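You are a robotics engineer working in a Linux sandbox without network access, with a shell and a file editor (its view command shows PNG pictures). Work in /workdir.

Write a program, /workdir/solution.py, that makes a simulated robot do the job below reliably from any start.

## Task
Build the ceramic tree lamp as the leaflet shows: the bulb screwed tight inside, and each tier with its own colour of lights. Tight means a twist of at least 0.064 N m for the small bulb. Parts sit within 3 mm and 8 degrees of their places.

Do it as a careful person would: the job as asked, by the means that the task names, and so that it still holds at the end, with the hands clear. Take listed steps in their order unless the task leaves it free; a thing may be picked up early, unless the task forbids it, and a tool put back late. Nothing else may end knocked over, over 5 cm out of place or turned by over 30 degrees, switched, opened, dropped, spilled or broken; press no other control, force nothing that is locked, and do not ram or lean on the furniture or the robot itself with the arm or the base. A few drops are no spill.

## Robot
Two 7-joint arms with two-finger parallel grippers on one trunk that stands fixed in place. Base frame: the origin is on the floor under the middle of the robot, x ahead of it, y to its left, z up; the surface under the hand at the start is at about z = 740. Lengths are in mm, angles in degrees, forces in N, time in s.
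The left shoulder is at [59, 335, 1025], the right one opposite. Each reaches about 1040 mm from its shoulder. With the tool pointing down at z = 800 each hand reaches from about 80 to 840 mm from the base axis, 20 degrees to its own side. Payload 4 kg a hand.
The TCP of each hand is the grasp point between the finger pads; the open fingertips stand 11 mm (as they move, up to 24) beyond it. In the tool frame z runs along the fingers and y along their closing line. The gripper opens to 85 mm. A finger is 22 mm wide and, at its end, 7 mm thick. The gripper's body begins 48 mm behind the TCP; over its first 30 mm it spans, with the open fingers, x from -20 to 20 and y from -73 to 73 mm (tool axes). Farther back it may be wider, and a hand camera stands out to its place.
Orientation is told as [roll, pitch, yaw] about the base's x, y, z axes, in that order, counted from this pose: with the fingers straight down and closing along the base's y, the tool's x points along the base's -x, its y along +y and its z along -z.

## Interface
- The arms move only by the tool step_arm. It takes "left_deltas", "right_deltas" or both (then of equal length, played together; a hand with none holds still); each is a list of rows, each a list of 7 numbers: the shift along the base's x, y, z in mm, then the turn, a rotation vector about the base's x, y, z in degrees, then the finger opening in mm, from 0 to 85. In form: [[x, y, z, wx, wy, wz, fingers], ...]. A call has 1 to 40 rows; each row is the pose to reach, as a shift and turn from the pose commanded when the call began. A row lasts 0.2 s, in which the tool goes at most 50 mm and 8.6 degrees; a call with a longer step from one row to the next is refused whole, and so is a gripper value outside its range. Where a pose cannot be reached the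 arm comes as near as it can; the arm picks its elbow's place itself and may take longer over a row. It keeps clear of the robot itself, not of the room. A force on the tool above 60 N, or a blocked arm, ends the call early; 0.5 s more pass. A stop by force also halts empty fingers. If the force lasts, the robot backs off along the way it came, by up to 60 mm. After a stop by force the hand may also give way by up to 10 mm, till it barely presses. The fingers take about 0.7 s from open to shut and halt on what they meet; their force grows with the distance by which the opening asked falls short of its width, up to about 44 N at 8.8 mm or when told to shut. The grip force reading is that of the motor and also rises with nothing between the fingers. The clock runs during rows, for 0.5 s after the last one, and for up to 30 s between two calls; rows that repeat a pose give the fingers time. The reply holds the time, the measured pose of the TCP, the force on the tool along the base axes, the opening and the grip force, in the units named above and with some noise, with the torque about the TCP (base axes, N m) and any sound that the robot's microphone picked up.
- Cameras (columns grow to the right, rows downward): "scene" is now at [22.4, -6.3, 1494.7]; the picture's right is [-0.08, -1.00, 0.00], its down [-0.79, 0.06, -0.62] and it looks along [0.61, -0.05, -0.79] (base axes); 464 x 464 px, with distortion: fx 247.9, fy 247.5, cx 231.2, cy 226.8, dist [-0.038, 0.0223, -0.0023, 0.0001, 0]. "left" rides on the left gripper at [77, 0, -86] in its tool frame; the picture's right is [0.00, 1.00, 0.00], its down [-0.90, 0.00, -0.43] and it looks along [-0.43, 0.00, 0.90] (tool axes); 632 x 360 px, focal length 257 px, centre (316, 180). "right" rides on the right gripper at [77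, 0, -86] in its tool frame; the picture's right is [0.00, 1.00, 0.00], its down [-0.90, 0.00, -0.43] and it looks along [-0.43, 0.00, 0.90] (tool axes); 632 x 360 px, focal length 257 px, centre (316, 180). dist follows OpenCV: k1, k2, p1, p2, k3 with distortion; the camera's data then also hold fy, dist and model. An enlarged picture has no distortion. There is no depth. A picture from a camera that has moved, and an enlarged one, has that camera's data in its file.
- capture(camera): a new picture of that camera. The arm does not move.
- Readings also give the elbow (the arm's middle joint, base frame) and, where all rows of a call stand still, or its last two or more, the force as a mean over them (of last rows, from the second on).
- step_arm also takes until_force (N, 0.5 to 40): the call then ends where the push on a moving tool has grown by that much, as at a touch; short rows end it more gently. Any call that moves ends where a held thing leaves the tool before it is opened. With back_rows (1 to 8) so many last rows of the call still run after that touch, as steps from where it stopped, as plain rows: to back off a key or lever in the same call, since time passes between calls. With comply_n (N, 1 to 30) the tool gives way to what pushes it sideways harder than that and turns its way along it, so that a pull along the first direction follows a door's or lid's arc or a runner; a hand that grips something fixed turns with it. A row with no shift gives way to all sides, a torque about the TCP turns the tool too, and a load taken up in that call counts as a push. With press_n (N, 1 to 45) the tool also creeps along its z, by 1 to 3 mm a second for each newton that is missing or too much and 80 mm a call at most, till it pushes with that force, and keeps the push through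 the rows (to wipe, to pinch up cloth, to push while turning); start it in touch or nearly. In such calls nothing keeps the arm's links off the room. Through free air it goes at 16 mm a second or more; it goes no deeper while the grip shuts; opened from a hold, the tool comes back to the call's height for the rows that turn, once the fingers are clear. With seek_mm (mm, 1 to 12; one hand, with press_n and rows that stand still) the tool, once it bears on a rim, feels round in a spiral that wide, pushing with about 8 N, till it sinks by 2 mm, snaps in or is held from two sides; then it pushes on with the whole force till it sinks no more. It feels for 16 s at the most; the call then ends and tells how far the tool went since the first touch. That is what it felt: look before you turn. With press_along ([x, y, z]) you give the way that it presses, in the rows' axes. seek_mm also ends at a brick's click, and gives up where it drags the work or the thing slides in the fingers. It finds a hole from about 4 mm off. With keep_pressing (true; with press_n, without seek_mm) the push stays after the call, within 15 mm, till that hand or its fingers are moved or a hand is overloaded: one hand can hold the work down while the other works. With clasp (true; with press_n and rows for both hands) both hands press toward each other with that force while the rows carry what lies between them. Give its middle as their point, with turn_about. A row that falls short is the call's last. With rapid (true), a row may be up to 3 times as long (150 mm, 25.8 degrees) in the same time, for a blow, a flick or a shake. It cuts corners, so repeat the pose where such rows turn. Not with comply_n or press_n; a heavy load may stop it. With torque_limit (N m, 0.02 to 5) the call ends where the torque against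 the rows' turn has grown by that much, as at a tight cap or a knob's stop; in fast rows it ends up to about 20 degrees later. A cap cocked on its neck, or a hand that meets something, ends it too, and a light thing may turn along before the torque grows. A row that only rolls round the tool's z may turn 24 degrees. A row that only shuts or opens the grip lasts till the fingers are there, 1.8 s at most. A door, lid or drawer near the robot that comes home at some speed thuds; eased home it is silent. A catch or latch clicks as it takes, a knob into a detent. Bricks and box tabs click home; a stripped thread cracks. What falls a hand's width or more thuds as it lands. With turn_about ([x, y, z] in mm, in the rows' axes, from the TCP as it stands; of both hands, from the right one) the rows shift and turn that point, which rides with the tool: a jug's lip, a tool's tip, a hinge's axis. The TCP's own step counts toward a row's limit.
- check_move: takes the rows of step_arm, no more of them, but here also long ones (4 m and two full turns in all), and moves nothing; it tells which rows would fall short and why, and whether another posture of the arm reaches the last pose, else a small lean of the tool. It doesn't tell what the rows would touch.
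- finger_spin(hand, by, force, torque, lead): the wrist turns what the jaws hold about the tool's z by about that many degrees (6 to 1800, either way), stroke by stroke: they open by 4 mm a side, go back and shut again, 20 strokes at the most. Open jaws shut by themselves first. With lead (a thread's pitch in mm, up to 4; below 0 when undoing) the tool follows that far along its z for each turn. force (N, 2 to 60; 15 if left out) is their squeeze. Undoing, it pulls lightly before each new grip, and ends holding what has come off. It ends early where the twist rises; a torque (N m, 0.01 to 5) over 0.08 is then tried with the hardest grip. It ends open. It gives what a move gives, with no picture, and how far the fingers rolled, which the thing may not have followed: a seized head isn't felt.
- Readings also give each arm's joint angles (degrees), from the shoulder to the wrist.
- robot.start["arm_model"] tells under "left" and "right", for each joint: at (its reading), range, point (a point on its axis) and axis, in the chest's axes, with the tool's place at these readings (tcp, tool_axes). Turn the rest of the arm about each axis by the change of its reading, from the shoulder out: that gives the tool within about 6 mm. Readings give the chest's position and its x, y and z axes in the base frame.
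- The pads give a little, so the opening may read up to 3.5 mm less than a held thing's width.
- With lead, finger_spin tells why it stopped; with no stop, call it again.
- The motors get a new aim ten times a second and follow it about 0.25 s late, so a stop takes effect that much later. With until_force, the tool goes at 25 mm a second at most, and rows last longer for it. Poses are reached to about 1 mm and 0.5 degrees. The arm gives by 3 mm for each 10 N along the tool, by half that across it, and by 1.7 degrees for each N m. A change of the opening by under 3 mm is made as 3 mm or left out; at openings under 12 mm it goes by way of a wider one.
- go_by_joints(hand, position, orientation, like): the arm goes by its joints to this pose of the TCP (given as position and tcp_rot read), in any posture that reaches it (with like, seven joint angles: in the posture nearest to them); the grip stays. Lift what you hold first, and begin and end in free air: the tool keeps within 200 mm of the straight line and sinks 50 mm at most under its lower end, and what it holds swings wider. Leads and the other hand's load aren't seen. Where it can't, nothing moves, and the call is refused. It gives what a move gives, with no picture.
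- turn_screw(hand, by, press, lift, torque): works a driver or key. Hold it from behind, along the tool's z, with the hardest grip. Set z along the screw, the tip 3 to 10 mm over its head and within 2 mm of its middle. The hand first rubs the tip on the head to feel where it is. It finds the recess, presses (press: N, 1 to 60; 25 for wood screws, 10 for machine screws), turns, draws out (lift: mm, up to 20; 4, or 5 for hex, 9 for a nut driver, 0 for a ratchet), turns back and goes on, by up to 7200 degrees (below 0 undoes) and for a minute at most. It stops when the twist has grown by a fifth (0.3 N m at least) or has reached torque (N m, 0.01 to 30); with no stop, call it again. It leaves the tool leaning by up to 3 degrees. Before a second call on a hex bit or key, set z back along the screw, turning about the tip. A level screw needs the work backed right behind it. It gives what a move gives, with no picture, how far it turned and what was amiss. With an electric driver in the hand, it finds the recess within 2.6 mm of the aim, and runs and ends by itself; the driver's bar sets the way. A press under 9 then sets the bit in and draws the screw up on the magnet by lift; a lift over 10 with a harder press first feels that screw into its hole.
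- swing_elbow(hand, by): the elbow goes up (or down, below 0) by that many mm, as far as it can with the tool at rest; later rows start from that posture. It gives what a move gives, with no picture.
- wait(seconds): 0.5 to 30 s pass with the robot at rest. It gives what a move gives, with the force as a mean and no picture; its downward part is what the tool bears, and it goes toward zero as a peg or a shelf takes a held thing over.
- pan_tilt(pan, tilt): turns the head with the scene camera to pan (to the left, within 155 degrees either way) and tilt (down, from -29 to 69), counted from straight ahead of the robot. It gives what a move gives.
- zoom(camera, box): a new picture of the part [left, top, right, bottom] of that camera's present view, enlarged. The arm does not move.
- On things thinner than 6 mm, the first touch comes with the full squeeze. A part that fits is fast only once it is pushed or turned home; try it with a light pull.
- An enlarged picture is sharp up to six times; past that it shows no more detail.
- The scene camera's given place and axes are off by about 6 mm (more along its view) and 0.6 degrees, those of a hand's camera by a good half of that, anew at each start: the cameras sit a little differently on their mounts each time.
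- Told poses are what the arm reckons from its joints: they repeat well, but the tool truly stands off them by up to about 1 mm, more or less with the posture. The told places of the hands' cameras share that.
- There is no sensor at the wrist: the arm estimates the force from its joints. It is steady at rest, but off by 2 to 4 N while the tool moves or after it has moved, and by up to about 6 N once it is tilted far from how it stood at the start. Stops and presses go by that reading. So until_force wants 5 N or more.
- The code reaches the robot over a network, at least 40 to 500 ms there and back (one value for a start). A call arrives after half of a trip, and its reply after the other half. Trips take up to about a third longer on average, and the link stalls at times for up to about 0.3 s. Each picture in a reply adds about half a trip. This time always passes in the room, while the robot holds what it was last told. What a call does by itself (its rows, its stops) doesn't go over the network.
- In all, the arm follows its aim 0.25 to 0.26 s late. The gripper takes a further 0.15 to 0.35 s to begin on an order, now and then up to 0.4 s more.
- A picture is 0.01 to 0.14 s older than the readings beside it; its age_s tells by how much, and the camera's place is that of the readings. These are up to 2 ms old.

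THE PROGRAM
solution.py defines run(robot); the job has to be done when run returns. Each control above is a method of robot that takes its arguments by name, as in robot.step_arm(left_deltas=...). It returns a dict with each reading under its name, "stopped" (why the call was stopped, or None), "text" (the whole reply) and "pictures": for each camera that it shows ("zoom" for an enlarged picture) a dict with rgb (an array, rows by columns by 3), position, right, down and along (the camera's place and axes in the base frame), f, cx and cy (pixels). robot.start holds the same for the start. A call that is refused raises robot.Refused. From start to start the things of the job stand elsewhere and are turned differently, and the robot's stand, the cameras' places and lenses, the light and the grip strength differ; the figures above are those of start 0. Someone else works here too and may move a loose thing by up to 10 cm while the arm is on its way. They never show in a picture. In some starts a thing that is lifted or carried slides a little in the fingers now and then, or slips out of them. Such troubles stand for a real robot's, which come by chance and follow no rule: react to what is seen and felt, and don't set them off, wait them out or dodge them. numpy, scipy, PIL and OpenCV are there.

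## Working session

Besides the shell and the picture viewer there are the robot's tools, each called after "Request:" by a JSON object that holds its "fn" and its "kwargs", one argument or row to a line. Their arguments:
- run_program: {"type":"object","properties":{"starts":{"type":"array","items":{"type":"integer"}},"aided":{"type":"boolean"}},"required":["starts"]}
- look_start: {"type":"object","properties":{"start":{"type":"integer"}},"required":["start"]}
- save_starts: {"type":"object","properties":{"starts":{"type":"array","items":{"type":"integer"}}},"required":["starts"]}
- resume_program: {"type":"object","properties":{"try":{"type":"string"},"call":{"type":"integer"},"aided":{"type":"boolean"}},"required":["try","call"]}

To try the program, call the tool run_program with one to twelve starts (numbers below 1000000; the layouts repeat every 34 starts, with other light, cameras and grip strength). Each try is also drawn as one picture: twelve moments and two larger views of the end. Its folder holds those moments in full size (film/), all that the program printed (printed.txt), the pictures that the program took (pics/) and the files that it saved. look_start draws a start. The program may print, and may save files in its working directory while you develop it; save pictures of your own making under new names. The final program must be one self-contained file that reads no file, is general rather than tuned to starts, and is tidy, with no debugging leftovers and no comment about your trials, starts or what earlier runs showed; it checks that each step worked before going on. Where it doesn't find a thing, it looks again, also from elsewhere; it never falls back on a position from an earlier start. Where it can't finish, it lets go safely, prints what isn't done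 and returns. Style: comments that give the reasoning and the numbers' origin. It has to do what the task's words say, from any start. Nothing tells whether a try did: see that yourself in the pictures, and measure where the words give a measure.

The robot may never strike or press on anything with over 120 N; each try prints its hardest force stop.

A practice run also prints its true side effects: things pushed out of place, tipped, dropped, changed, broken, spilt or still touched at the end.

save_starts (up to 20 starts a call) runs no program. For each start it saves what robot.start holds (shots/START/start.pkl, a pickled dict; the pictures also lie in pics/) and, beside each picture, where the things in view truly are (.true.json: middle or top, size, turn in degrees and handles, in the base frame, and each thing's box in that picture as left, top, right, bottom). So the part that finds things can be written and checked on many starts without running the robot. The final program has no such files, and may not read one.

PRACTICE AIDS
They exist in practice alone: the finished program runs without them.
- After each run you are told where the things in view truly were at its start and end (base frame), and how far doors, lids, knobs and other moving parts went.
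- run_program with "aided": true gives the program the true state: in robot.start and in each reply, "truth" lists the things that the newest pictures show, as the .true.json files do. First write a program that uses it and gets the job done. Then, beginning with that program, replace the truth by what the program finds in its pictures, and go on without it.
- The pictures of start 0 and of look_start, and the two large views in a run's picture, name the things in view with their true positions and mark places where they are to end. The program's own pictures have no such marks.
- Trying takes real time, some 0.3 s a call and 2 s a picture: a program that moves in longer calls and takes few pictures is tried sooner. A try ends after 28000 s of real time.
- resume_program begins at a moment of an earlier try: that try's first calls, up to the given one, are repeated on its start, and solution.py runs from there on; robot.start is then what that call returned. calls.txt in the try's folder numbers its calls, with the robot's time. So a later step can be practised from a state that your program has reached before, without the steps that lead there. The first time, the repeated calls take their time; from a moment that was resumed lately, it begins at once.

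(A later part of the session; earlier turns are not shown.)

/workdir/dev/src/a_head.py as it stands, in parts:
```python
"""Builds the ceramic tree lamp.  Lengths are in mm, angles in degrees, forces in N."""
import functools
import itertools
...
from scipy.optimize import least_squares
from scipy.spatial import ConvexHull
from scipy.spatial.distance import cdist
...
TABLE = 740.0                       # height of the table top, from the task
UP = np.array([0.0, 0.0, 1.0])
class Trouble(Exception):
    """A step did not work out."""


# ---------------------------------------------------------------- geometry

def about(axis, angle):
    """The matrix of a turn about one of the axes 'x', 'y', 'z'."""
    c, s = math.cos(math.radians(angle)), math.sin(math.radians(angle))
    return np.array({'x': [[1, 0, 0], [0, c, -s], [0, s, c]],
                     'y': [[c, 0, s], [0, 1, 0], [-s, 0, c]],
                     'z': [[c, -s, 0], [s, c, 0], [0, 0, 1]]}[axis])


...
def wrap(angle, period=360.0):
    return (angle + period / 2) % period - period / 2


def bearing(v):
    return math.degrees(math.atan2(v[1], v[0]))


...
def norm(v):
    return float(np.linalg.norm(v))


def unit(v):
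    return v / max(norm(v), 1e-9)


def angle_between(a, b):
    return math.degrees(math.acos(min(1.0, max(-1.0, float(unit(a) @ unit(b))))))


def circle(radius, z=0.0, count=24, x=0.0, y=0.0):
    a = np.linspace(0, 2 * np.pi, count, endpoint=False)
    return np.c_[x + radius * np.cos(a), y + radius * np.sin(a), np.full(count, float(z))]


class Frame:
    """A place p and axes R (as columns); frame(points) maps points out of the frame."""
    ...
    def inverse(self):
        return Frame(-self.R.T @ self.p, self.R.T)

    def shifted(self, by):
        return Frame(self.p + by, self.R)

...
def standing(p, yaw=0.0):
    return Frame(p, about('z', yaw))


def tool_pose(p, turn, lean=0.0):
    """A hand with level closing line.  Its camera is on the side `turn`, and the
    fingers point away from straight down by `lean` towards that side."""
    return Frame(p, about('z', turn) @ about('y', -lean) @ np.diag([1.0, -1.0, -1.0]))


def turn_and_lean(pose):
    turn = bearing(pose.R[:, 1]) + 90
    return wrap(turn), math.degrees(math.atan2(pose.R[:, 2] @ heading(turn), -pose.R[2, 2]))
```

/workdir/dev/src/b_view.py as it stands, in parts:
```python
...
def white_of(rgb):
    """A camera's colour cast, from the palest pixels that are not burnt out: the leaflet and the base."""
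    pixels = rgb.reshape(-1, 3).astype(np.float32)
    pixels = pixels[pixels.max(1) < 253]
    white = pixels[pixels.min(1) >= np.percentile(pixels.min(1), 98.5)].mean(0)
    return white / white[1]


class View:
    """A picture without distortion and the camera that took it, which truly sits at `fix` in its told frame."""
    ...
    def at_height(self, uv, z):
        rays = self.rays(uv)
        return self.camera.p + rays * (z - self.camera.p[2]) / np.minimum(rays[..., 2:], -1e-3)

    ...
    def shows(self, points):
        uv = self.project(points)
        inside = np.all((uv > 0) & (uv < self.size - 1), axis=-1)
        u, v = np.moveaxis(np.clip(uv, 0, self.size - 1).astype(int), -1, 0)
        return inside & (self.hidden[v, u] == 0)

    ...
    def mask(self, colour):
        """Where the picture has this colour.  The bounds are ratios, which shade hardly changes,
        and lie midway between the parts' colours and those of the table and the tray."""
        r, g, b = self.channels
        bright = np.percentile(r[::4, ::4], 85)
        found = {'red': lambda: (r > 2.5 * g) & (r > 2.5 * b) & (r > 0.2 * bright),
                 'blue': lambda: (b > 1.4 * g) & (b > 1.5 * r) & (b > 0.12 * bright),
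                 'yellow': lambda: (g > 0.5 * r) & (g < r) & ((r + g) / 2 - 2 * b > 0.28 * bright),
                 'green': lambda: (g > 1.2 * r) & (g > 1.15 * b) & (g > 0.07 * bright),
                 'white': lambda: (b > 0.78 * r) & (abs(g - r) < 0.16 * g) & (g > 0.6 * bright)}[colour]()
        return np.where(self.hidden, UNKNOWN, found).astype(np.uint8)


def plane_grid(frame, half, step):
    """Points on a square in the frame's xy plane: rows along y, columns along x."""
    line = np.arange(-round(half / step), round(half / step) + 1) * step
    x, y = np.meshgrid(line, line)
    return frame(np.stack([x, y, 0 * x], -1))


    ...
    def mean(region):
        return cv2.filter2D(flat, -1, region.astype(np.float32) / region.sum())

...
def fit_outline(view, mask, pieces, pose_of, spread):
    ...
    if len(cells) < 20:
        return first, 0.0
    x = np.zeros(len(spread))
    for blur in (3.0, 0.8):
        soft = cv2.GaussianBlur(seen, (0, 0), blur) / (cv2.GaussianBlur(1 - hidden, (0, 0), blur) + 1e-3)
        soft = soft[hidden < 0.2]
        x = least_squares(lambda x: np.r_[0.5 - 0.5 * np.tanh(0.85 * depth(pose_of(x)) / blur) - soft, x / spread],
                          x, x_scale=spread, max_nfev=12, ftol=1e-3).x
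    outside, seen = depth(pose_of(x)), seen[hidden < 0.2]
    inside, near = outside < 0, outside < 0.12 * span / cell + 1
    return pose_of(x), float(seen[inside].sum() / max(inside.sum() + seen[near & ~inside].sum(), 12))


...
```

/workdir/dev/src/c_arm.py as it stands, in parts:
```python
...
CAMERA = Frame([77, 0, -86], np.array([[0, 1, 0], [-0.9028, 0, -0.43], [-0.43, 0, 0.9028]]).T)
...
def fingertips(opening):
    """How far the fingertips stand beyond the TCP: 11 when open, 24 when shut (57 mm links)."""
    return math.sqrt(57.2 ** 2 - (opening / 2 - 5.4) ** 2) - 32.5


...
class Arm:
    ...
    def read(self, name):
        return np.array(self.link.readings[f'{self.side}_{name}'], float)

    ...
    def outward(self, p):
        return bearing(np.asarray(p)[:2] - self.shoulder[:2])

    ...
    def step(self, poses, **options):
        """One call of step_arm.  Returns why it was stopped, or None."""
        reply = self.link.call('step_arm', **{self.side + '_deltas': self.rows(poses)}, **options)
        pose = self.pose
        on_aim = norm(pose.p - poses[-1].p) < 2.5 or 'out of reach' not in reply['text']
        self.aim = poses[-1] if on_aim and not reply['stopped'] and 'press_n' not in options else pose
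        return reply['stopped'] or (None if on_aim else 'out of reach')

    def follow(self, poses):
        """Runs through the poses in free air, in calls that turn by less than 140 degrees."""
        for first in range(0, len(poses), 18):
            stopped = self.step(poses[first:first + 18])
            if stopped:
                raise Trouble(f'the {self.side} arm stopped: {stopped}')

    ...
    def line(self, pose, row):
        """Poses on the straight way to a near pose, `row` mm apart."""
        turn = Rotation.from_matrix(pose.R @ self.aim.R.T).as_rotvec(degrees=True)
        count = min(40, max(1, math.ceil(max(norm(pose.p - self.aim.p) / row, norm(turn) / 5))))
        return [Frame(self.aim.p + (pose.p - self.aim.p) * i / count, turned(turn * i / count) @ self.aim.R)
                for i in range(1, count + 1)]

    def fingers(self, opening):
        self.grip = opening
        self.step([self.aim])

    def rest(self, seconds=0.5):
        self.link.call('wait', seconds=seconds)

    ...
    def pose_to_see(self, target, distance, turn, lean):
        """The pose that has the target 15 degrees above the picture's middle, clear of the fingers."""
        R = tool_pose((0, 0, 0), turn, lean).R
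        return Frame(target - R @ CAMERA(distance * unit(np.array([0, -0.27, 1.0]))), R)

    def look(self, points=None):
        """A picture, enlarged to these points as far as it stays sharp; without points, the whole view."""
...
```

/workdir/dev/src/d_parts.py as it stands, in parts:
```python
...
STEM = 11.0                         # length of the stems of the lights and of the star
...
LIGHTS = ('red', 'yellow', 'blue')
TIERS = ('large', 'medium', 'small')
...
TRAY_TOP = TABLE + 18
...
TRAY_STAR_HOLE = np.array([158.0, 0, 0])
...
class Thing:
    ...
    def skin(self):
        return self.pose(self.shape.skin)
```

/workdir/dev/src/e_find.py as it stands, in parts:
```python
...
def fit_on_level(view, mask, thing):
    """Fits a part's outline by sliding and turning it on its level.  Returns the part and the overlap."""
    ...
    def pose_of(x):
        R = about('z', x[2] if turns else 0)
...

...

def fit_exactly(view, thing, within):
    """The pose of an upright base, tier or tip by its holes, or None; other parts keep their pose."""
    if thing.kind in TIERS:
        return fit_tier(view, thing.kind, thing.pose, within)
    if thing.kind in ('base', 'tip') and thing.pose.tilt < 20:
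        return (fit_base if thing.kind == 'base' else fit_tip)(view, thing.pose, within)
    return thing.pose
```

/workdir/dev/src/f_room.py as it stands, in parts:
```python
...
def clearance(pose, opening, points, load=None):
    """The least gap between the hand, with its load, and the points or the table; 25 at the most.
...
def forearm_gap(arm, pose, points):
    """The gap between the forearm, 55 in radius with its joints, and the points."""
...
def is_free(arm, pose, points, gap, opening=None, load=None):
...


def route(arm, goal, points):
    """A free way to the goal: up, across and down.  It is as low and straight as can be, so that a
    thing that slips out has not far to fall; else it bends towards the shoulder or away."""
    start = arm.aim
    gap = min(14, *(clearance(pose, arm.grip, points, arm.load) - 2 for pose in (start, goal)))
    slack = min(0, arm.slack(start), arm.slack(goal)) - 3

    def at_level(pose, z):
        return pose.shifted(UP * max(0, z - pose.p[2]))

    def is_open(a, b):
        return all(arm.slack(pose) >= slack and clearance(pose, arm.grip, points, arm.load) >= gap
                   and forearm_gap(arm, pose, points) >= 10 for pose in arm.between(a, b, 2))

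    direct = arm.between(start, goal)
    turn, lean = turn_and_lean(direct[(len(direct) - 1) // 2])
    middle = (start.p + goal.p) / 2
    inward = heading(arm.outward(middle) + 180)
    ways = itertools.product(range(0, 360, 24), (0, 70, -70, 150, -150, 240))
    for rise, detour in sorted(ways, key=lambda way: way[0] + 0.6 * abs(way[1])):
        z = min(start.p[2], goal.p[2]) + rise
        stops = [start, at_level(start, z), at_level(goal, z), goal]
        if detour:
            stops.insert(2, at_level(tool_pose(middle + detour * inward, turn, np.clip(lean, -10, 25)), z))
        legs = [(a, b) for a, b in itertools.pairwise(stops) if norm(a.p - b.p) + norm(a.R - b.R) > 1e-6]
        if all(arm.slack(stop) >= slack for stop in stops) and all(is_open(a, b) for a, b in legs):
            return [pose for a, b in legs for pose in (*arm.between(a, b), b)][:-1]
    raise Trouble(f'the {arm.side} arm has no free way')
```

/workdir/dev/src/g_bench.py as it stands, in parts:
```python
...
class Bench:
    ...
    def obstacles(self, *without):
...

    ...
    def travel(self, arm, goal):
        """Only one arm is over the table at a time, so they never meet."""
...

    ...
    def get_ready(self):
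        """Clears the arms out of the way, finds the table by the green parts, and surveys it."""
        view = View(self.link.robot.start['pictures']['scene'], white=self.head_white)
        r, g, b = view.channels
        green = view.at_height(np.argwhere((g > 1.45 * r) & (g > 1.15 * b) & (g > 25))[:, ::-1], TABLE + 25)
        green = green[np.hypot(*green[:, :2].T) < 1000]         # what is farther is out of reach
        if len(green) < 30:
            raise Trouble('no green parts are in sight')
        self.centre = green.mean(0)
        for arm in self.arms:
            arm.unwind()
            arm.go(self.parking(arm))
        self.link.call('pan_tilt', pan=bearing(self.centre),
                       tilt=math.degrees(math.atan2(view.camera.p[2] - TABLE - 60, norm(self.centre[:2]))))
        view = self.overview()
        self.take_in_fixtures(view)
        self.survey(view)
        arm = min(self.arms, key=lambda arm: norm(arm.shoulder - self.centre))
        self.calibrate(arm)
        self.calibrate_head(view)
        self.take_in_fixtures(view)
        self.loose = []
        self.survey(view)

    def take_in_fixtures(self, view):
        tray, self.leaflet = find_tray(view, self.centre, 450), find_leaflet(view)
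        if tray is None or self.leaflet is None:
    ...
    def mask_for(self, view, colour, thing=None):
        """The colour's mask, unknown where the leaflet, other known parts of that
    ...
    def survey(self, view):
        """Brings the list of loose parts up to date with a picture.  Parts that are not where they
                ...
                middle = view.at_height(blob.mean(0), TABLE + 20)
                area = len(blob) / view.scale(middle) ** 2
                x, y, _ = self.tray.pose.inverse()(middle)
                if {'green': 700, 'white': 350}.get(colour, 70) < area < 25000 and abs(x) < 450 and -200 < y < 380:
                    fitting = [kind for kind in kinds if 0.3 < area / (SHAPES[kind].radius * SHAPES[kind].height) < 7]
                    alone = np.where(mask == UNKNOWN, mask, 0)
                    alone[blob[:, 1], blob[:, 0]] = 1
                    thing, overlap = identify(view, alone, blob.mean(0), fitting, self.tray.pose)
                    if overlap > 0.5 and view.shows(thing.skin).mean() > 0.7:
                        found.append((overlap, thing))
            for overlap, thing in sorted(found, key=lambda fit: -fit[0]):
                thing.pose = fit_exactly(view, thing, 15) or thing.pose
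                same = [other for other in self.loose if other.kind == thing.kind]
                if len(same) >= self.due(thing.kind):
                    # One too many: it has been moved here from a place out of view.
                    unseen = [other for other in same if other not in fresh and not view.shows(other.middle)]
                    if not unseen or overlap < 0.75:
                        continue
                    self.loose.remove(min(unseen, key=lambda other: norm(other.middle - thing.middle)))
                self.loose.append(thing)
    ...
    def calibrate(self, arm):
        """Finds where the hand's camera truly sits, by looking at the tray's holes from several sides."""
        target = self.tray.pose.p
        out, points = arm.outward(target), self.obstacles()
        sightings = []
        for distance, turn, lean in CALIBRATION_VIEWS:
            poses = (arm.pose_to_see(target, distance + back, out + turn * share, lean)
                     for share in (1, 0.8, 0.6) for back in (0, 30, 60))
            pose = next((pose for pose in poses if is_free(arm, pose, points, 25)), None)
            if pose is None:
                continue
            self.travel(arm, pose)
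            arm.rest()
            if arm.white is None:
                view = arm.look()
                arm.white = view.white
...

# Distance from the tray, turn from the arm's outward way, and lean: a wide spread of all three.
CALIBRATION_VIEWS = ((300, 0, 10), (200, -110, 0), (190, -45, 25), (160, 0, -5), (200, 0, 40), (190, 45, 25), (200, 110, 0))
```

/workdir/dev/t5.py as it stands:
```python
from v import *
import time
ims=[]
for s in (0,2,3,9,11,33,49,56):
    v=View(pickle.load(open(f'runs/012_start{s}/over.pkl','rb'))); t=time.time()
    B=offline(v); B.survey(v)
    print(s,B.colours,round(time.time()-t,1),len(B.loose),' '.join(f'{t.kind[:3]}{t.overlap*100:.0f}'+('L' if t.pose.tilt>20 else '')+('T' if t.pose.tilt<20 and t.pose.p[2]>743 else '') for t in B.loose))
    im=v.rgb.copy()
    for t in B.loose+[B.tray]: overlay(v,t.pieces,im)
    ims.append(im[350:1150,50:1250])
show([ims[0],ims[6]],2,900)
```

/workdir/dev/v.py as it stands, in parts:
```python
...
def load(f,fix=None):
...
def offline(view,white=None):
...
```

View /workdir/dev/z.png

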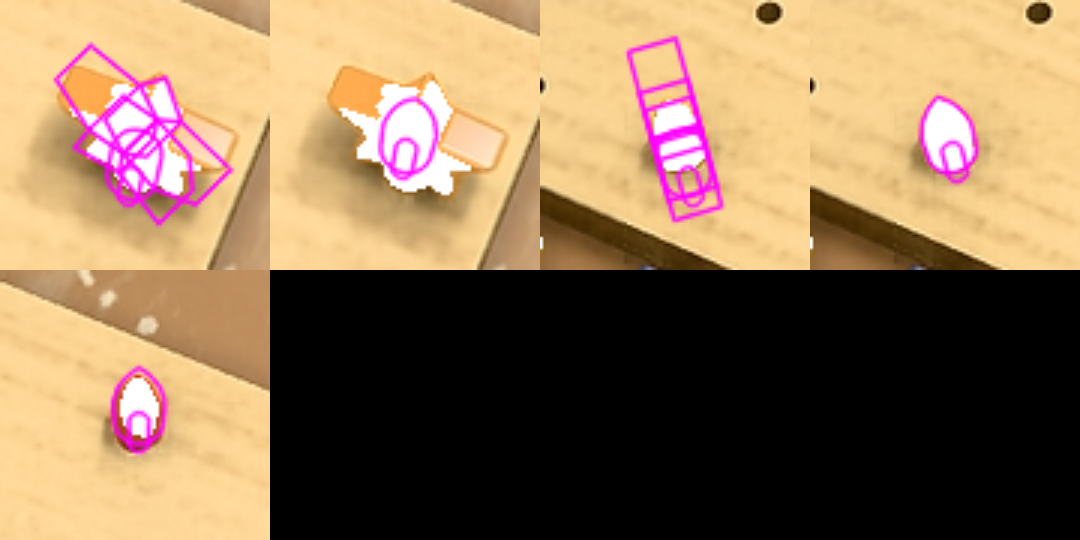

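```bash
cd /workdir; python3 - <<'E'
p='/workdir/dev/src/b_view.py'; s=open(p).read()
s=s.replace("(r > 2.5 * g) & (r > 2.5 * b)","(r > 2.1 * g) & (r > 2.3 * b)")
s=s.replace("""(g > 0.5 * r) & (g < r) & ((r + g) / 2 - 2 * b > 0.28 * bright),""","""(g > 0.5 * r) & (g < r) & (((r + g) / 2 - 2 * b > 0.28 * bright)
                                                              | (g < 0.74 * r) & (b < 0.39 * r) & (r > 0.8 * bright)),""")
s=s.replace('''    outside, seen = depth(pose_of(x)), seen[hidden < 0.2]
    inside, near = outside < 0, outside < 0.12 * span / cell + 1
    return pose_of(x), float(seen[inside].sum() / max(inside.sum() + seen[near & ~inside].sum(), 12))''','''    inside, seen = depth(pose_of(x)) < 0, seen[hidden < 0.2]
    return pose_of(x), float(seen[inside].sum() / max(inside.sum() + seen[~inside].sum(), 12))''')
open(p,'w').write(s)
p='/workdir/dev/src/e_find.py'; s=open(p).read()
s=s.replace('''def fit_exactly(view, thing, within):
    """The pose of an upright base, tier or tip by its holes, or None; other parts keep their pose."""
''','''def fit_exactly(view, thing, tray, within):
    """The pose of an upright base, tier or tip by its holes, or None.  The star, whose glossy
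    outline is unsure, goes by the hole that it stands in.  Other parts keep their pose."""
    if thing.kind == 'star' and thing.pose.tilt < 20 and norm((tray(TRAY_STAR_HOLE) - thing.pose.p)[:2]) < 10:
        return standing(tray(TRAY_STAR_HOLE) - STEM * UP, thing.pose.yaw)
''')
open(p,'w').write(s)
p='/workdir/dev/src/g_bench.py'; s=open(p).read()
s=s.replace("fit_exactly(view, thing, 15)","fit_exactly(view, thing, self.tray.pose, 15)").replace("if overlap > 0.5 and","if overlap > (0.4 if overlap and thing.kind == 'star' else 0.55) and")
s=s.replace('''            poses = (arm.pose_to_see(target, distance + back, out + turn * share, lean)
                     for share in (1, 0.8, 0.6) for back in (0, 30, 60))''','''            turn = wrap(self.tray.pose.yaw + 90 - out) if turn is None else turn
            poses = (arm.pose_to_see(target, distance + back, out + turn * share, lean)
                     for share in (1, 0.8, 0.6) for back in (0, 30, 60))''')
s=s.replace("# Distance from the tray, turn from the arm's outward way, and lean: a wide spread of all three.\nCALIBRATION_VIEWS = ((300, 0, 10),","# Distance from the tray, turn from the arm's outward way, and lean: a wide spread of all three.\n# The first view has the whole tray across the picture.\nCALIBRATION_VIEWS = ((290, None, 15),")
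open(p,'w').write(s)
E
cat > dev/src/h_plan.py <<'E'

# ---------------------------------------------------------------- choosing grips and views

Plan = collections.namedtuple('Plan', 'cost arm thing grasp goal')
LEANS = (0, 8, -8, 16, -16, 24, -24, 32, -32, 40, 48, 56)
STANDOFF = 45.0                     # the hand looks at a part from this far back along its fingers
SPREAD = 16.0                       # the fingers come down this much wider than the part
RELEASE = 9.0                       # and let go by opening this much


def grasps(thing, lean):
    """The hand's poses that hold the part with this lean, and how much shallower than the best each is."""
    pose, shape = thing.pose, thing.shape
    if pose.tilt < 20:
        turns = pose.yaw + np.arange(shape.sides) * 360 / shape.sides
    else:
        turns = bearing(pose.R[:, 2]) + np.array([0, 180])
    grip = pose(shape.grip * UP)
    for turn, depth in itertools.product(turns, shape.depths):
        hand = tool_pose(grip, turn, lean)
        yield hand.shifted(hand.R[:, 2] * (depth - fingertips(shape.width))), shape.depths[0] - depth


def strain(arm, poses, opening, points):
    """0 where the arm has ample reach and room in all these poses, more where either gets short."""
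    slack = min(arm.slack(pose) for pose in poses)
    if slack < 0:
        return math.inf
    gap = math.inf
    for pose in poses:
        gap = min(gap, clearance(pose, opening, points), forearm_gap(arm, pose, points) - 15)
        if gap < 1:
            return math.inf
    return max(0, 12 - slack) / 6 + max(0, 6 - gap) / 2


def in_sight(eye, targets, points):
    """Whether none of the points lies on the lines of sight to the targets, but for their last 12."""
    for target in np.atleast_2d(targets):
        way = unit(eye - target)
        along = (points - target) @ way
        between = (along > 12) & (along < norm(eye - target))
        if (np.linalg.norm(points[between] - target - along[between, None] * way, axis=1) < 5).any():
            return False
    return True


def plan_move(arms, thing, goals, rise, points, limit=math.inf):
    """The cheapest way, or None, for one hand to take the part and set it down in one of the goal
    poses, coming straight down by `rise`.  `arms` holds each arm with a cost for using it."""
    best, own, width = Plan(limit, *[None] * 4), thing.skin, thing.shape.width
    around = np.vstack([points, own])
    known = {}

    def at_goal(arm, place, goal):
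        key = (arm.side, *np.round(place.p, 1), *np.round(place.R[:, 0], 2))
        if key not in known:
            lean = turn_and_lean(place)[1]
            known[key] = math.inf if abs(place.R[2, 1]) > 0.05 or abs(lean) > 80 else strain(
                arm, [place, place.shifted(UP * rise)], width + RELEASE, points)
            if known[key] < math.inf:
                known[key] += abs(lean) / 16 + 2 * (not in_sight(
                    arm.camera(place.shifted(UP * rise)).p, goal.p + STEM * UP, points) and thing.kind in LIGHTS)
        return known[key]

    for lean, (arm, fee) in itertools.product(LEANS, arms):
        for grasp, shallow in grasps(thing, lean):
            cost = fee + abs(lean) / 16 + shallow / 3 + abs(wrap(turn_and_lean(grasp)[0] - arm.outward(grasp.p))) / 300
            if cost >= best.cost:
                continue
            back = -STANDOFF * grasp.R[:, 2]
            cost += strain(arm, [grasp, grasp.shifted(back / 2), grasp.shifted(back), grasp.shifted(30 * UP)],
                           width + SPREAD, points)
            if cost >= best.cost or clearance(grasp, width + 5, around) < 1:
                continue
            hand = thing.pose.inverse() * grasp
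            for goal in goals:
                total = cost + at_goal(arm, goal * hand, goal)
                if total < best.cost:
                    best = Plan(total, arm, thing, grasp, goal)
    return best if best.arm else None


def vantages(arm, targets, points, distance):
    """Poses from which the hand's camera sees the targets from above, the best first.  A load stays
    as upright as it is; it fills the middle of the picture, so the targets must then show beside it."""
    middle = np.mean(targets, axis=0)
    turn, lean = turn_and_lean(arm.aim)
    options = []
    for swing, tip, far, (u, v) in itertools.product(
            range(-150, 180, 30), [lean] if arm.load else (8, 22, 36), (1, 1.3, 1.7),
            [(0, -0.3), (0, -0.55)] + [(-0.75, -0.35), (0.75, -0.35)] * bool(arm.load)):
        R = tool_pose(middle, turn + swing, tip).R
        pose = Frame(middle - R @ CAMERA(far * distance * unit(np.array([u, v, 1.0]))), R)
        steep = angle_between(arm.camera(pose).p - middle, UP)
        options.append((abs(swing) / 90 + 4 * far + max(0, steep - 15) / 8 + norm(pose.p - arm.aim.p) / 300, pose))
    for _, pose in sorted(options, key=lambda option: option[0]):
        if is_free(arm, pose, points, 16, load=arm.load):
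            camera = arm.camera(pose)
            seen = camera.inverse()(targets)
            screen = np.vstack([points, (pose * arm.load.pose)(arm.load.shape.skin)]) if arm.load else points
            if np.all(np.abs(seen[:, :2] / seen[:, 2:]) < (1.15, 0.66)) and in_sight(camera.p, targets, screen):
                yield pose
E
sed -i 's/^import functools/import collections\nimport functools/' dev/src/a_head.py
cat > dev/src/i_hands.py <<'E'

# ---------------------------------------------------------------- taking parts

class Worker(Bench):
    def ready_arms(self):
        """Each arm with a cost for using it: changing arms and calibrating a camera take time."""
        return [(arm, 0.7 * (arm is not self.busy) + 1.5 * (arm.white is None)) for arm in self.arms]

    def look_at(self, arm, targets, frame=None, distance=170.0, skip=0):
        """Goes where the targets are in view and takes a picture that shows the points `frame`."""
        if arm.white is None:
            self.calibrate(arm)
        for pose in itertools.islice(vantages(arm, targets, self.obstacles(), distance), 3 * skip, 3 * skip + 4):
            try:
                self.travel(arm, pose)
            except NoWay:
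                continue
            arm.rest()
            return arm.look(targets if frame is None else frame)
        raise NoWay(f'the {arm.side} hand finds no place to look from')

    def measure(self, arm, thing):
        """Looks round from where the hand is, then closely at the part.  Tells whether that is still there."""
        arm.rest()
        view = arm.look()
        self.survey(view)
        if thing not in self.loose:
            return False
        for other in self.loose:
            if other.kind in LIGHTS and other is not thing and norm(other.middle - thing.middle) < 120:
                self.refit(view, other)
        return self.refit(arm.look(thing.middle + (thing.skin - thing.middle) * 1.25 + circle(6, count=len(thing.skin))), thing)

    def refit(self, view, thing):
        fitted, overlap = fit_on_level(view, self.mask_for(view, thing.shape.colour, thing), thing)
        exact = fit_exactly(view, fitted, self.tray.pose, 10)
        print('  refit', thing, round(overlap, 2), None if exact is None else ((exact.p - thing.pose.p).round(1), round(wrap(exact.yaw - thing.pose.yaw), 1)), (fitted.pose.p - thing.pose.p).round(1))
        if overlap < (0.4 if thing.kind == 'star' else 0.65) or view.shows(thing.middle) == 0:
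            return False
        thing.pose = exact or fitted.pose
        return True

    def take(self, planner):
        """Takes a part as planner() says, planning anew after each look.  Returns the plan, or None."""
        plan = planner()
        for _ in range(4):
            if plan is None:
                return None
            arm, thing = plan.arm, plan.thing
            if arm.white is None:
                self.calibrate(arm)
            arm.grip = thing.shape.width + SPREAD
            self.travel(arm, plan.grasp.shifted(-STANDOFF * plan.grasp.R[:, 2]))
            if not self.measure(arm, thing):
                return None
            before, plan = plan, planner(thing, arm)
            if plan and norm(plan.grasp.p - before.grasp.p) < 12 and norm(plan.grasp.R - before.grasp.R) < 0.3:
                break
        else:
            return None
        print('take', thing, arm.side, round(plan.cost, 1), np.round(turn_and_lean(plan.grasp)), plan.grasp.p.round(1))
        back = -plan.grasp.R[:, 2]
        arm.follow(arm.line(plan.grasp.shifted(0.8 * STANDOFF * back), 10))
        stopped = arm.step(arm.line(plan.grasp.shifted(8 * back), 5) + [plan.grasp.shifted(k * back) for k in (5, 2.5, 0)], until_force=10)
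        if stopped:
            arm.follow(arm.line(arm.aim.shifted(STANDOFF * back), 12))
            return None
        held_at = arm.pose
        arm.fingers(0.0)
        print('  gripped', arm.opening, arm.read('grasp_force'), (held_at.p - plan.grasp.p).round(1), (arm.pose.p - plan.grasp.p).round(1), arm.read('ft_force'))
        self.loose.remove(thing)
        hold = arm.pose.inverse() * thing.pose
        arm.load = Thing(thing.kind, hold)
        arm.step(arm.line(arm.aim.shifted(30 * UP), 8))
        print('  lifted', arm.opening, self.link.readings['text'][-150:] if self.link.readings['stopped'] else '')
        return plan
E
python3 - <<'E'
p='/workdir/dev/src/a_head.py'; s=open(p).read()
s=s.replace('''    """A step did not work out."""
''','''    """A step did not work out."""


class NoWay(Trouble):
    """No free way was found; nothing has moved."""
''')
open(p,'w').write(s)
p='/workdir/dev/src/f_room.py'; s=open(p).read()
s=s.replace("raise Trouble(f'the {arm.side} arm has no free way')","raise NoWay(f'the {arm.side} arm has no free way')")
open(p,'w').write(s)
E
python3 dev/t5.py; cat >> dev/v.py <<'E'
class FakeArm(Arm):
    def __init__(s,side):
        s.side=side; s.sign=1 if side=='left' else -1; s.shoulder=np.array([59.,335*s.sign,1025]); s.fix=Frame(); s.grip=40; s.load=None; s.white=1
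E
cat > dev/t9.py <<'E'
from v import *
import time
arms=[(FakeArm('left'),0),(FakeArm('right'),0)]
def d(p,t0):
    if p is None: return 'NONE'
    pl=p.goal*(p.thing.pose.inverse()*p.grasp); return f"{p.thing.kind[:3]}:{p.arm.side[0]}{p.cost:.1f}/{turn_and_lean(p.grasp)[1]:.0f}>{turn_and_lean(pl)[1]:.0f}({time.time()-t0:.0f}s)"
for s in (0,2,3,9,11,33,49,56):
    v=View(pickle.load(open(f'runs/012_start{s}/over.pkl','rb'))); B=offline(v); B.survey(v); o=[]
    get=lambda k:[t for t in B.loose if t.kind==k]
    base=get('base')[0]; B.loose.remove(base); B.tree.append(base); top=base
    def go(t,goals,rise):
        t0=time.time(); p=plan_move(arms,t,goals,rise,B.obstacles(t)); o.append(d(p,t0)); B.loose.remove(t); t.pose=p.goal if p else goals[0]; B.tree.append(t); return t.pose
    go(get('bulb')[0],[standing(base.pose(UP*36),y) for y in range(0,360,15)],26)
    for k,c,rise in zip(TIERS,LIGHTS,(68,26,26)):
        t=get(k)[0]; go(t,[standing(top.pose(UP*top.shape.shoulder),top.pose.yaw+90*i) for i in range(4)],rise); top=t; S=list(t.pose(t.shape.sockets))
        for l in get(c):
            g=go(l,[standing(p-STEM*UP,y) for p in S for y in range(0,360,15)],26); S=[p for p in S if norm((p-g.p)[:2])>3]
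    t=get('tip')[0]; go(t,[standing(top.pose(UP*44),top.pose.yaw+90*i) for i in range(4)],26)
    for st in get('star'): go(st,[standing(t.pose(UP*31),base.pose.yaw+180*i) for i in range(2)],26)
    print(s,*o)
E
python3 dev/t9.py
```

```text
0 ('red', 'yellow', 'blue') 2.7 19 lar91 med86 tip86 sma78 bul92L bas91 red95 red91 red90 red90 yel92 yel92 yel87 yel87 sta85T blu91 blu91 blu90 blu88T
2 ('red', 'yellow', 'blue') 4.5 19 lar93 med88 tip84 sma77 bul90L bas90 red94 red94 red92 red91 yel89 yel87 yel86 yel85 sta84T blu89 blu88 blu85 blu85
3 ('red', 'yellow', 'blue') 4.6 19 lar90 med88 tip85 sma79 bas92 bul91L red93 red92 red92 red90 yel91 yel91 yel90 sta84T yel82 blu93 blu91 blu88 blu83T
9 ('red', 'yellow', 'blue') 4.2 19 lar93 med87 tip84 sma78 bas91 bul88L red94 red93 red92 red89 yel95 yel93 yel89 yel88 sta80T blu92 blu88 blu82 blu82
11 ('red', 'yellow', 'blue') 5.0 19 lar93 med88 tip84 sma78 bas91 bul78L red93 red91 red91 red89 yel93 yel91 yel91 yel84 sta69T blu91 blu90 blu85 blu84
33 ('red', 'yellow', 'blue') 3.1 19 lar92 med88 tip86 sma79 bas93 bul85L red93 red92 red92 red92 yel94 yel94 sta87T yel85 yel85 blu93 blu92 blu89 blu84
49 ('red', 'yellow', 'blue') 6.8 19 lar92 med86 tip85 sma79 bas92 bul86L red94 red93 red91 red89 yel89 sta87T yel81 yel78 yel76 blu92 blu92 blu90 blu88
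56 ('red', 'yellow', 'blue') 5.4 19 lar90 med89 tip83 sma77 bas92 bul84L red94 red92 red90 red80T yel93T yel91 yel86 yel82 sta68T blu89 blu85 blu85 blu81
0 NONE lar:l4.8/32>32(0s) red:r0.9/0>0(1s) red:l3.5/16>16(3s) red:l4.6/24>24(2s) red:r2.1/8>8(3s) med:r0.1/0>0(0s) yel:r0.9/0>0(1s) yel:r0.9/0>0(1s) yel:r3.5/8>8(1s) yel:r2.1/8>8(2s) sma:r1.1/-8>-8(0s) blu:r1.5/0>0(4s) blu:r1.8/0>0(2s) blu:l8.8/40>40(6s) blu:r4.7/8>8(6s) tip:l3.1/24>24(0s) sta:r2.0/-16>-16(0s)
2 bul:l7.4/-16>74(1s) lar:r4.7/24>24(0s) red:r0.8/0>0(2s) red:l1.9/8>8(1s) red:r2.0/-8>-8(3s) red:r2.5/8>8(1s) med:r0.1/0>0(0s) yel:r1.0/0>0(1s) yel:r1.1/0>0(1s) yel:r7.0/32>32(4s) yel:r4.5/16>16(3s) sma:r0.1/0>0(0s) blu:r1.4/0>0(3s) blu:r2.0/0>0(3s) blu:r1.5/0>0(2s) blu:r1.7/0>0(2s) tip:r3.0/24>24(0s) sta:r0.9/0>0(0s)
3 bul:l7.5/-16>74(0s) lar:r4.7/32>32(0s) red:r1.0/0>0(1s) red:l1.9/8>8(2s) red:r2.3/8>8(3s) red:r3.4/16>16(3s) med:r1.1/-8>-8(0s) yel:r1.1/0>0(2s) yel:r1.3/0>0(1s) yel:l5.4/24>24(2s) yel:r5.4/8>8(3s) sma:r1.2/8>8(0s) blu:l4.3/24>24(3s) blu:r4.3/24>24(2s) blu:r5.6/8>8(6s) blu:r6.4/8>8(5s) tip:l4.1/32>32(0s) sta:r2.6/8>8(0s)
9 NONE lar:r2.0/16>16(0s) red:r0.9/0>0(1s) red:l1.4/0>0(2s) red:l1.5/0>0(2s) red:r1.0/0>0(1s) med:r0.1/0>0(0s) yel:r0.9/0>0(2s) yel:l0.9/0>0(1s) yel:l1.0/0>0(1s) NONE sma:r0.1/0>0(0s) blu:l1.8/0>0(2s) blu:r1.5/0>0(3s) blu:r2.4/-8>-8(4s) blu:r2.4/0>0(3s) tip:l1.1/8>8(0s) sta:r0.0/0>0(0s)
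11 NONE lar:l0.0/0>0(0s) red:l0.9/0>0(1s) red:l1.9/-8>-8(2s) red:l0.8/0>0(1s) red:r0.8/0>0(1s) med:l0.1/0>0(0s) yel:r0.9/0>0(2s) yel:l1.4/0>0(1s) yel:l2.7/-8>-8(4s) yel:l2.0/-8>-8(1s) sma:l0.1/0>0(0s) blu:l2.6/-8>-8(2s) blu:l1.4/0>0(2s) blu:l1.5/0>0(2s) blu:l1.7/0>0(2s) tip:l0.1/0>0(0s) sta:l0.2/0>0(0s)
33 NONE lar:l3.0/16>16(0s) red:l0.9/0>0(1s) red:l2.4/-8>-8(3s) red:r0.8/0>0(2s) red:r5.0/24>24(4s) med:r0.1/0>0(0s) yel:r1.1/0>0(2s) yel:r1.2/0>0(2s) yel:r3.1/16>16(4s) yel:r2.5/8>8(5s) sma:r0.1/0>0(0s) blu:l2.6/8>8(2s) blu:l5.8/24>24(4s) blu:r2.0/0>0(2s) blu:r3.0/0>0(5s) tip:l2.1/16>16(0s) sta:r1.0/-8>-8(0s)
49 NONE lar:r4.7/32>32(0s) red:r1.9/8>8(3s) red:r0.8/0>0(1s) red:r2.1/8>8(3s) red:l5.0/24>24(1s) med:r0.6/0>0(0s) yel:r0.9/0>0(1s) yel:l3.1/16>16(3s) yel:r1.7/0>0(2s) yel:r3.0/8>8(2s) sma:r1.1/8>8(0s) blu:l2.3/8>8(2s) blu:r1.7/0>0(3s) blu:r4.5/8>8(8s) NONE tip:l2.5/16>16(0s) sta:r1.0/8>8(0s)
56 NONE lar:l0.1/0>0(0s) red:r0.8/0>0(2s) red:l0.8/0>0(2s) red:r0.8/0>0(1s) red:l1.4/0>0(2s) med:l0.1/0>0(0s) yel:r1.2/0>0(1s) yel:l1.3/0>0(2s) yel:r3.5/16>16(2s) yel:l1.7/0>0(1s) sma:l0.0/0>0(0s) blu:r2.2/8>8(1s) blu:l3.3/-16>-16(4s) blu:l1.3/0>0(2s) blu:r4.8/-24>-24(8s) tip:l0.1/0>0(0s) sta:l0.2/0>0(0s)
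```

```bash
cd /workdir
cat >> dev/src/i_hands.py <<'E'

    def free_spots(self, thing):
        """Bare places on the table, the roomiest first.  Between the parts there is surely table."""
        points = self.obstacles(thing)
        points = points[points[:, 2] < TABLE + 80]
        grid = plane_grid(Frame(self.tray.pose((0, 120, TABLE - TRAY_TOP)), self.tray.pose.R), 300, 12).reshape(-1, 3)
        inside = np.all(grid[:, :2] @ self.table[:, :2].T + self.table[:, 2] < -15, axis=1)
        grid = grid[inside]
        room = KDTree(points[:, :2]).query(grid[:, :2])[0]
        far = np.min([np.linalg.norm(grid - arm.shoulder, axis=1) for arm in self.arms], axis=0)
        merit = np.minimum(room, 90) - 0.15 * np.abs(far - 560)
        spots = []
        for i in np.argsort(-merit):
            if room[i] > max(thing.shape.radius, thing.shape.height / 2) + 12 and all(norm(grid[i] - s) > 60 for s in spots):
                spots.append(grid[i])
        return spots[:5]

    def stopovers(self, thing, goals, rise):
        """Poses on the table, resting as it does now, from which the part could be brought to a goal."""
        points, found, known = self.obstacles(thing), [], {}
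        height = thing.middle[2] - thing.skin[:, 2].min()
        for spot in self.free_spots(thing):
            for yaw in range(0, 360, 20) if thing.pose.tilt > 20 else (0,) if thing.kind in LIGHTS else (0, 30, 60):
                R = about('z', yaw) @ thing.pose.R
                there = Thing(thing.kind, Frame(spot + height * UP - R[:, 2] * thing.shape.height / 2, R))
                limit = min((cost for cost, _ in found), default=math.inf) + 1.5
                onward = plan_move(self.ready_arms(), there, goals, rise, points, limit, known)
                if onward:
                    found.append((onward.cost, there.pose))
        return sorted(found, key=lambda option: option[0])
E
python3 - <<'E'
p='/workdir/dev/src/h_plan.py'; s=open(p).read()
s=s.replace("def plan_move(arms, thing, goals, rise, points, limit=math.inf):","def plan_move(arms, thing, goals, rise, points, limit=math.inf, known=None):").replace("    known = {}\n","    known = {} if known is None else known\n")
open(p,'w').write(s)
p='/workdir/dev/src/g_bench.py'; s=open(p).read()
s=s.replace('''        self.loose = []
        self.survey(view)
''','''        self.loose = []
        self.survey(view)
        feet = np.vstack([self.leaflet[:2], *self.tray.pieces, *(thing.pose.p for thing in self.loose)])
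        self.table = ConvexHull(feet[:, :2]).equations
''')
open(p,'w').write(s)
E
sed -i 's/^from scipy.spatial import ConvexHull/from scipy.spatial import ConvexHull, KDTree/' dev/src/a_head.py
cat >> dev/v.py <<'E'
def offline(view,white=None):
    B=Worker.__new__(Worker); B.loose=[];B.tree=[];B.arms=[FakeArm('left'),FakeArm('right')]; B.busy=None; B.centre=view.at_height(view.size/2,790); view.white=white_of(view.rgb) if white is None else white; B.take_in_fixtures(view); B.survey(view)
    B.table=ConvexHull(np.vstack([B.leaflet[:2],*B.tray.pieces,*(t.pose.p for t in B.loose)])[:,:2]).equations; return B
def dplan(p):
    if p is None: return 'NONE'
    pl=p.goal*(p.thing.pose.inverse()*p.grasp); a=turn_and_lean(p.grasp); b=turn_and_lean(pl); return f"{p.thing.kind[:3]}:{p.arm.side[0]}{p.cost:.1f} t{wrap(a[0]-p.arm.outward(p.grasp.p)):.0f} l{a[1]:.0f} > t{wrap(b[0]-p.arm.outward(pl.p)):.0f} l{b[1]:.0f}"
E
cat > dev/t10.py <<'E'
from v import *
import time
for s in (0,2,3,9,11,33,49,56):
    v=View(pickle.load(open(f'runs/012_start{s}/over.pkl','rb'))); B=offline(v); t0=time.time()
    get=lambda k:[t for t in B.loose if t.kind==k]
    base=get('base')[0]; B.loose.remove(base); B.tree.append(base); b=get('bulb')[0]
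    goals=[standing(base.pose(UP*36),y) for y in range(0,360,15)]
    S=B.stopovers(b,goals,26); t1=time.time()
    p=plan_move(B.ready_arms(),b,[x for c,x in S if c<S[0][0]+1.5],26,B.obstacles(b)) if S else None
    print(s,len(B.free_spots(b)),len(S),round(t1-t0),dplan(p),'|',p and dplan(plan_move(B.ready_arms(),Thing('bulb',p.goal),goals,26,B.obstacles(b))))
E
python3 dev/t10.py
```

```text
0 5 32 28 NONE | None
2 5 41 28 bul:r4.4 t21 l16 > t40 l16 | bul:r7.8 t39 l-16 > t-75 l74
3 5 53 42 bul:l3.7 t-58 l8 > t-56 l8 | bul:r7.9 t60 l-16 > t-79 l74
9 4 33 29 bul:r3.2 t34 l0 > t49 l0 | bul:r7.8 t48 l-16 > t-84 l74
11 5 42 37 bul:l2.8 t-41 l0 > t133 l-0 | bul:r7.9 t68 l-16 > t-72 l74
33 5 76 63 bul:r11.2 t-35 l40 > t-77 l40 | bul:r7.9 t-75 l-16 > t-69 l74
49 4 35 29 NONE | None
56 5 60 57 bul:r11.7 t-37 l48 > t-91 l48 | bul:r8.0 t-89 l-16 > t-71 l74
```

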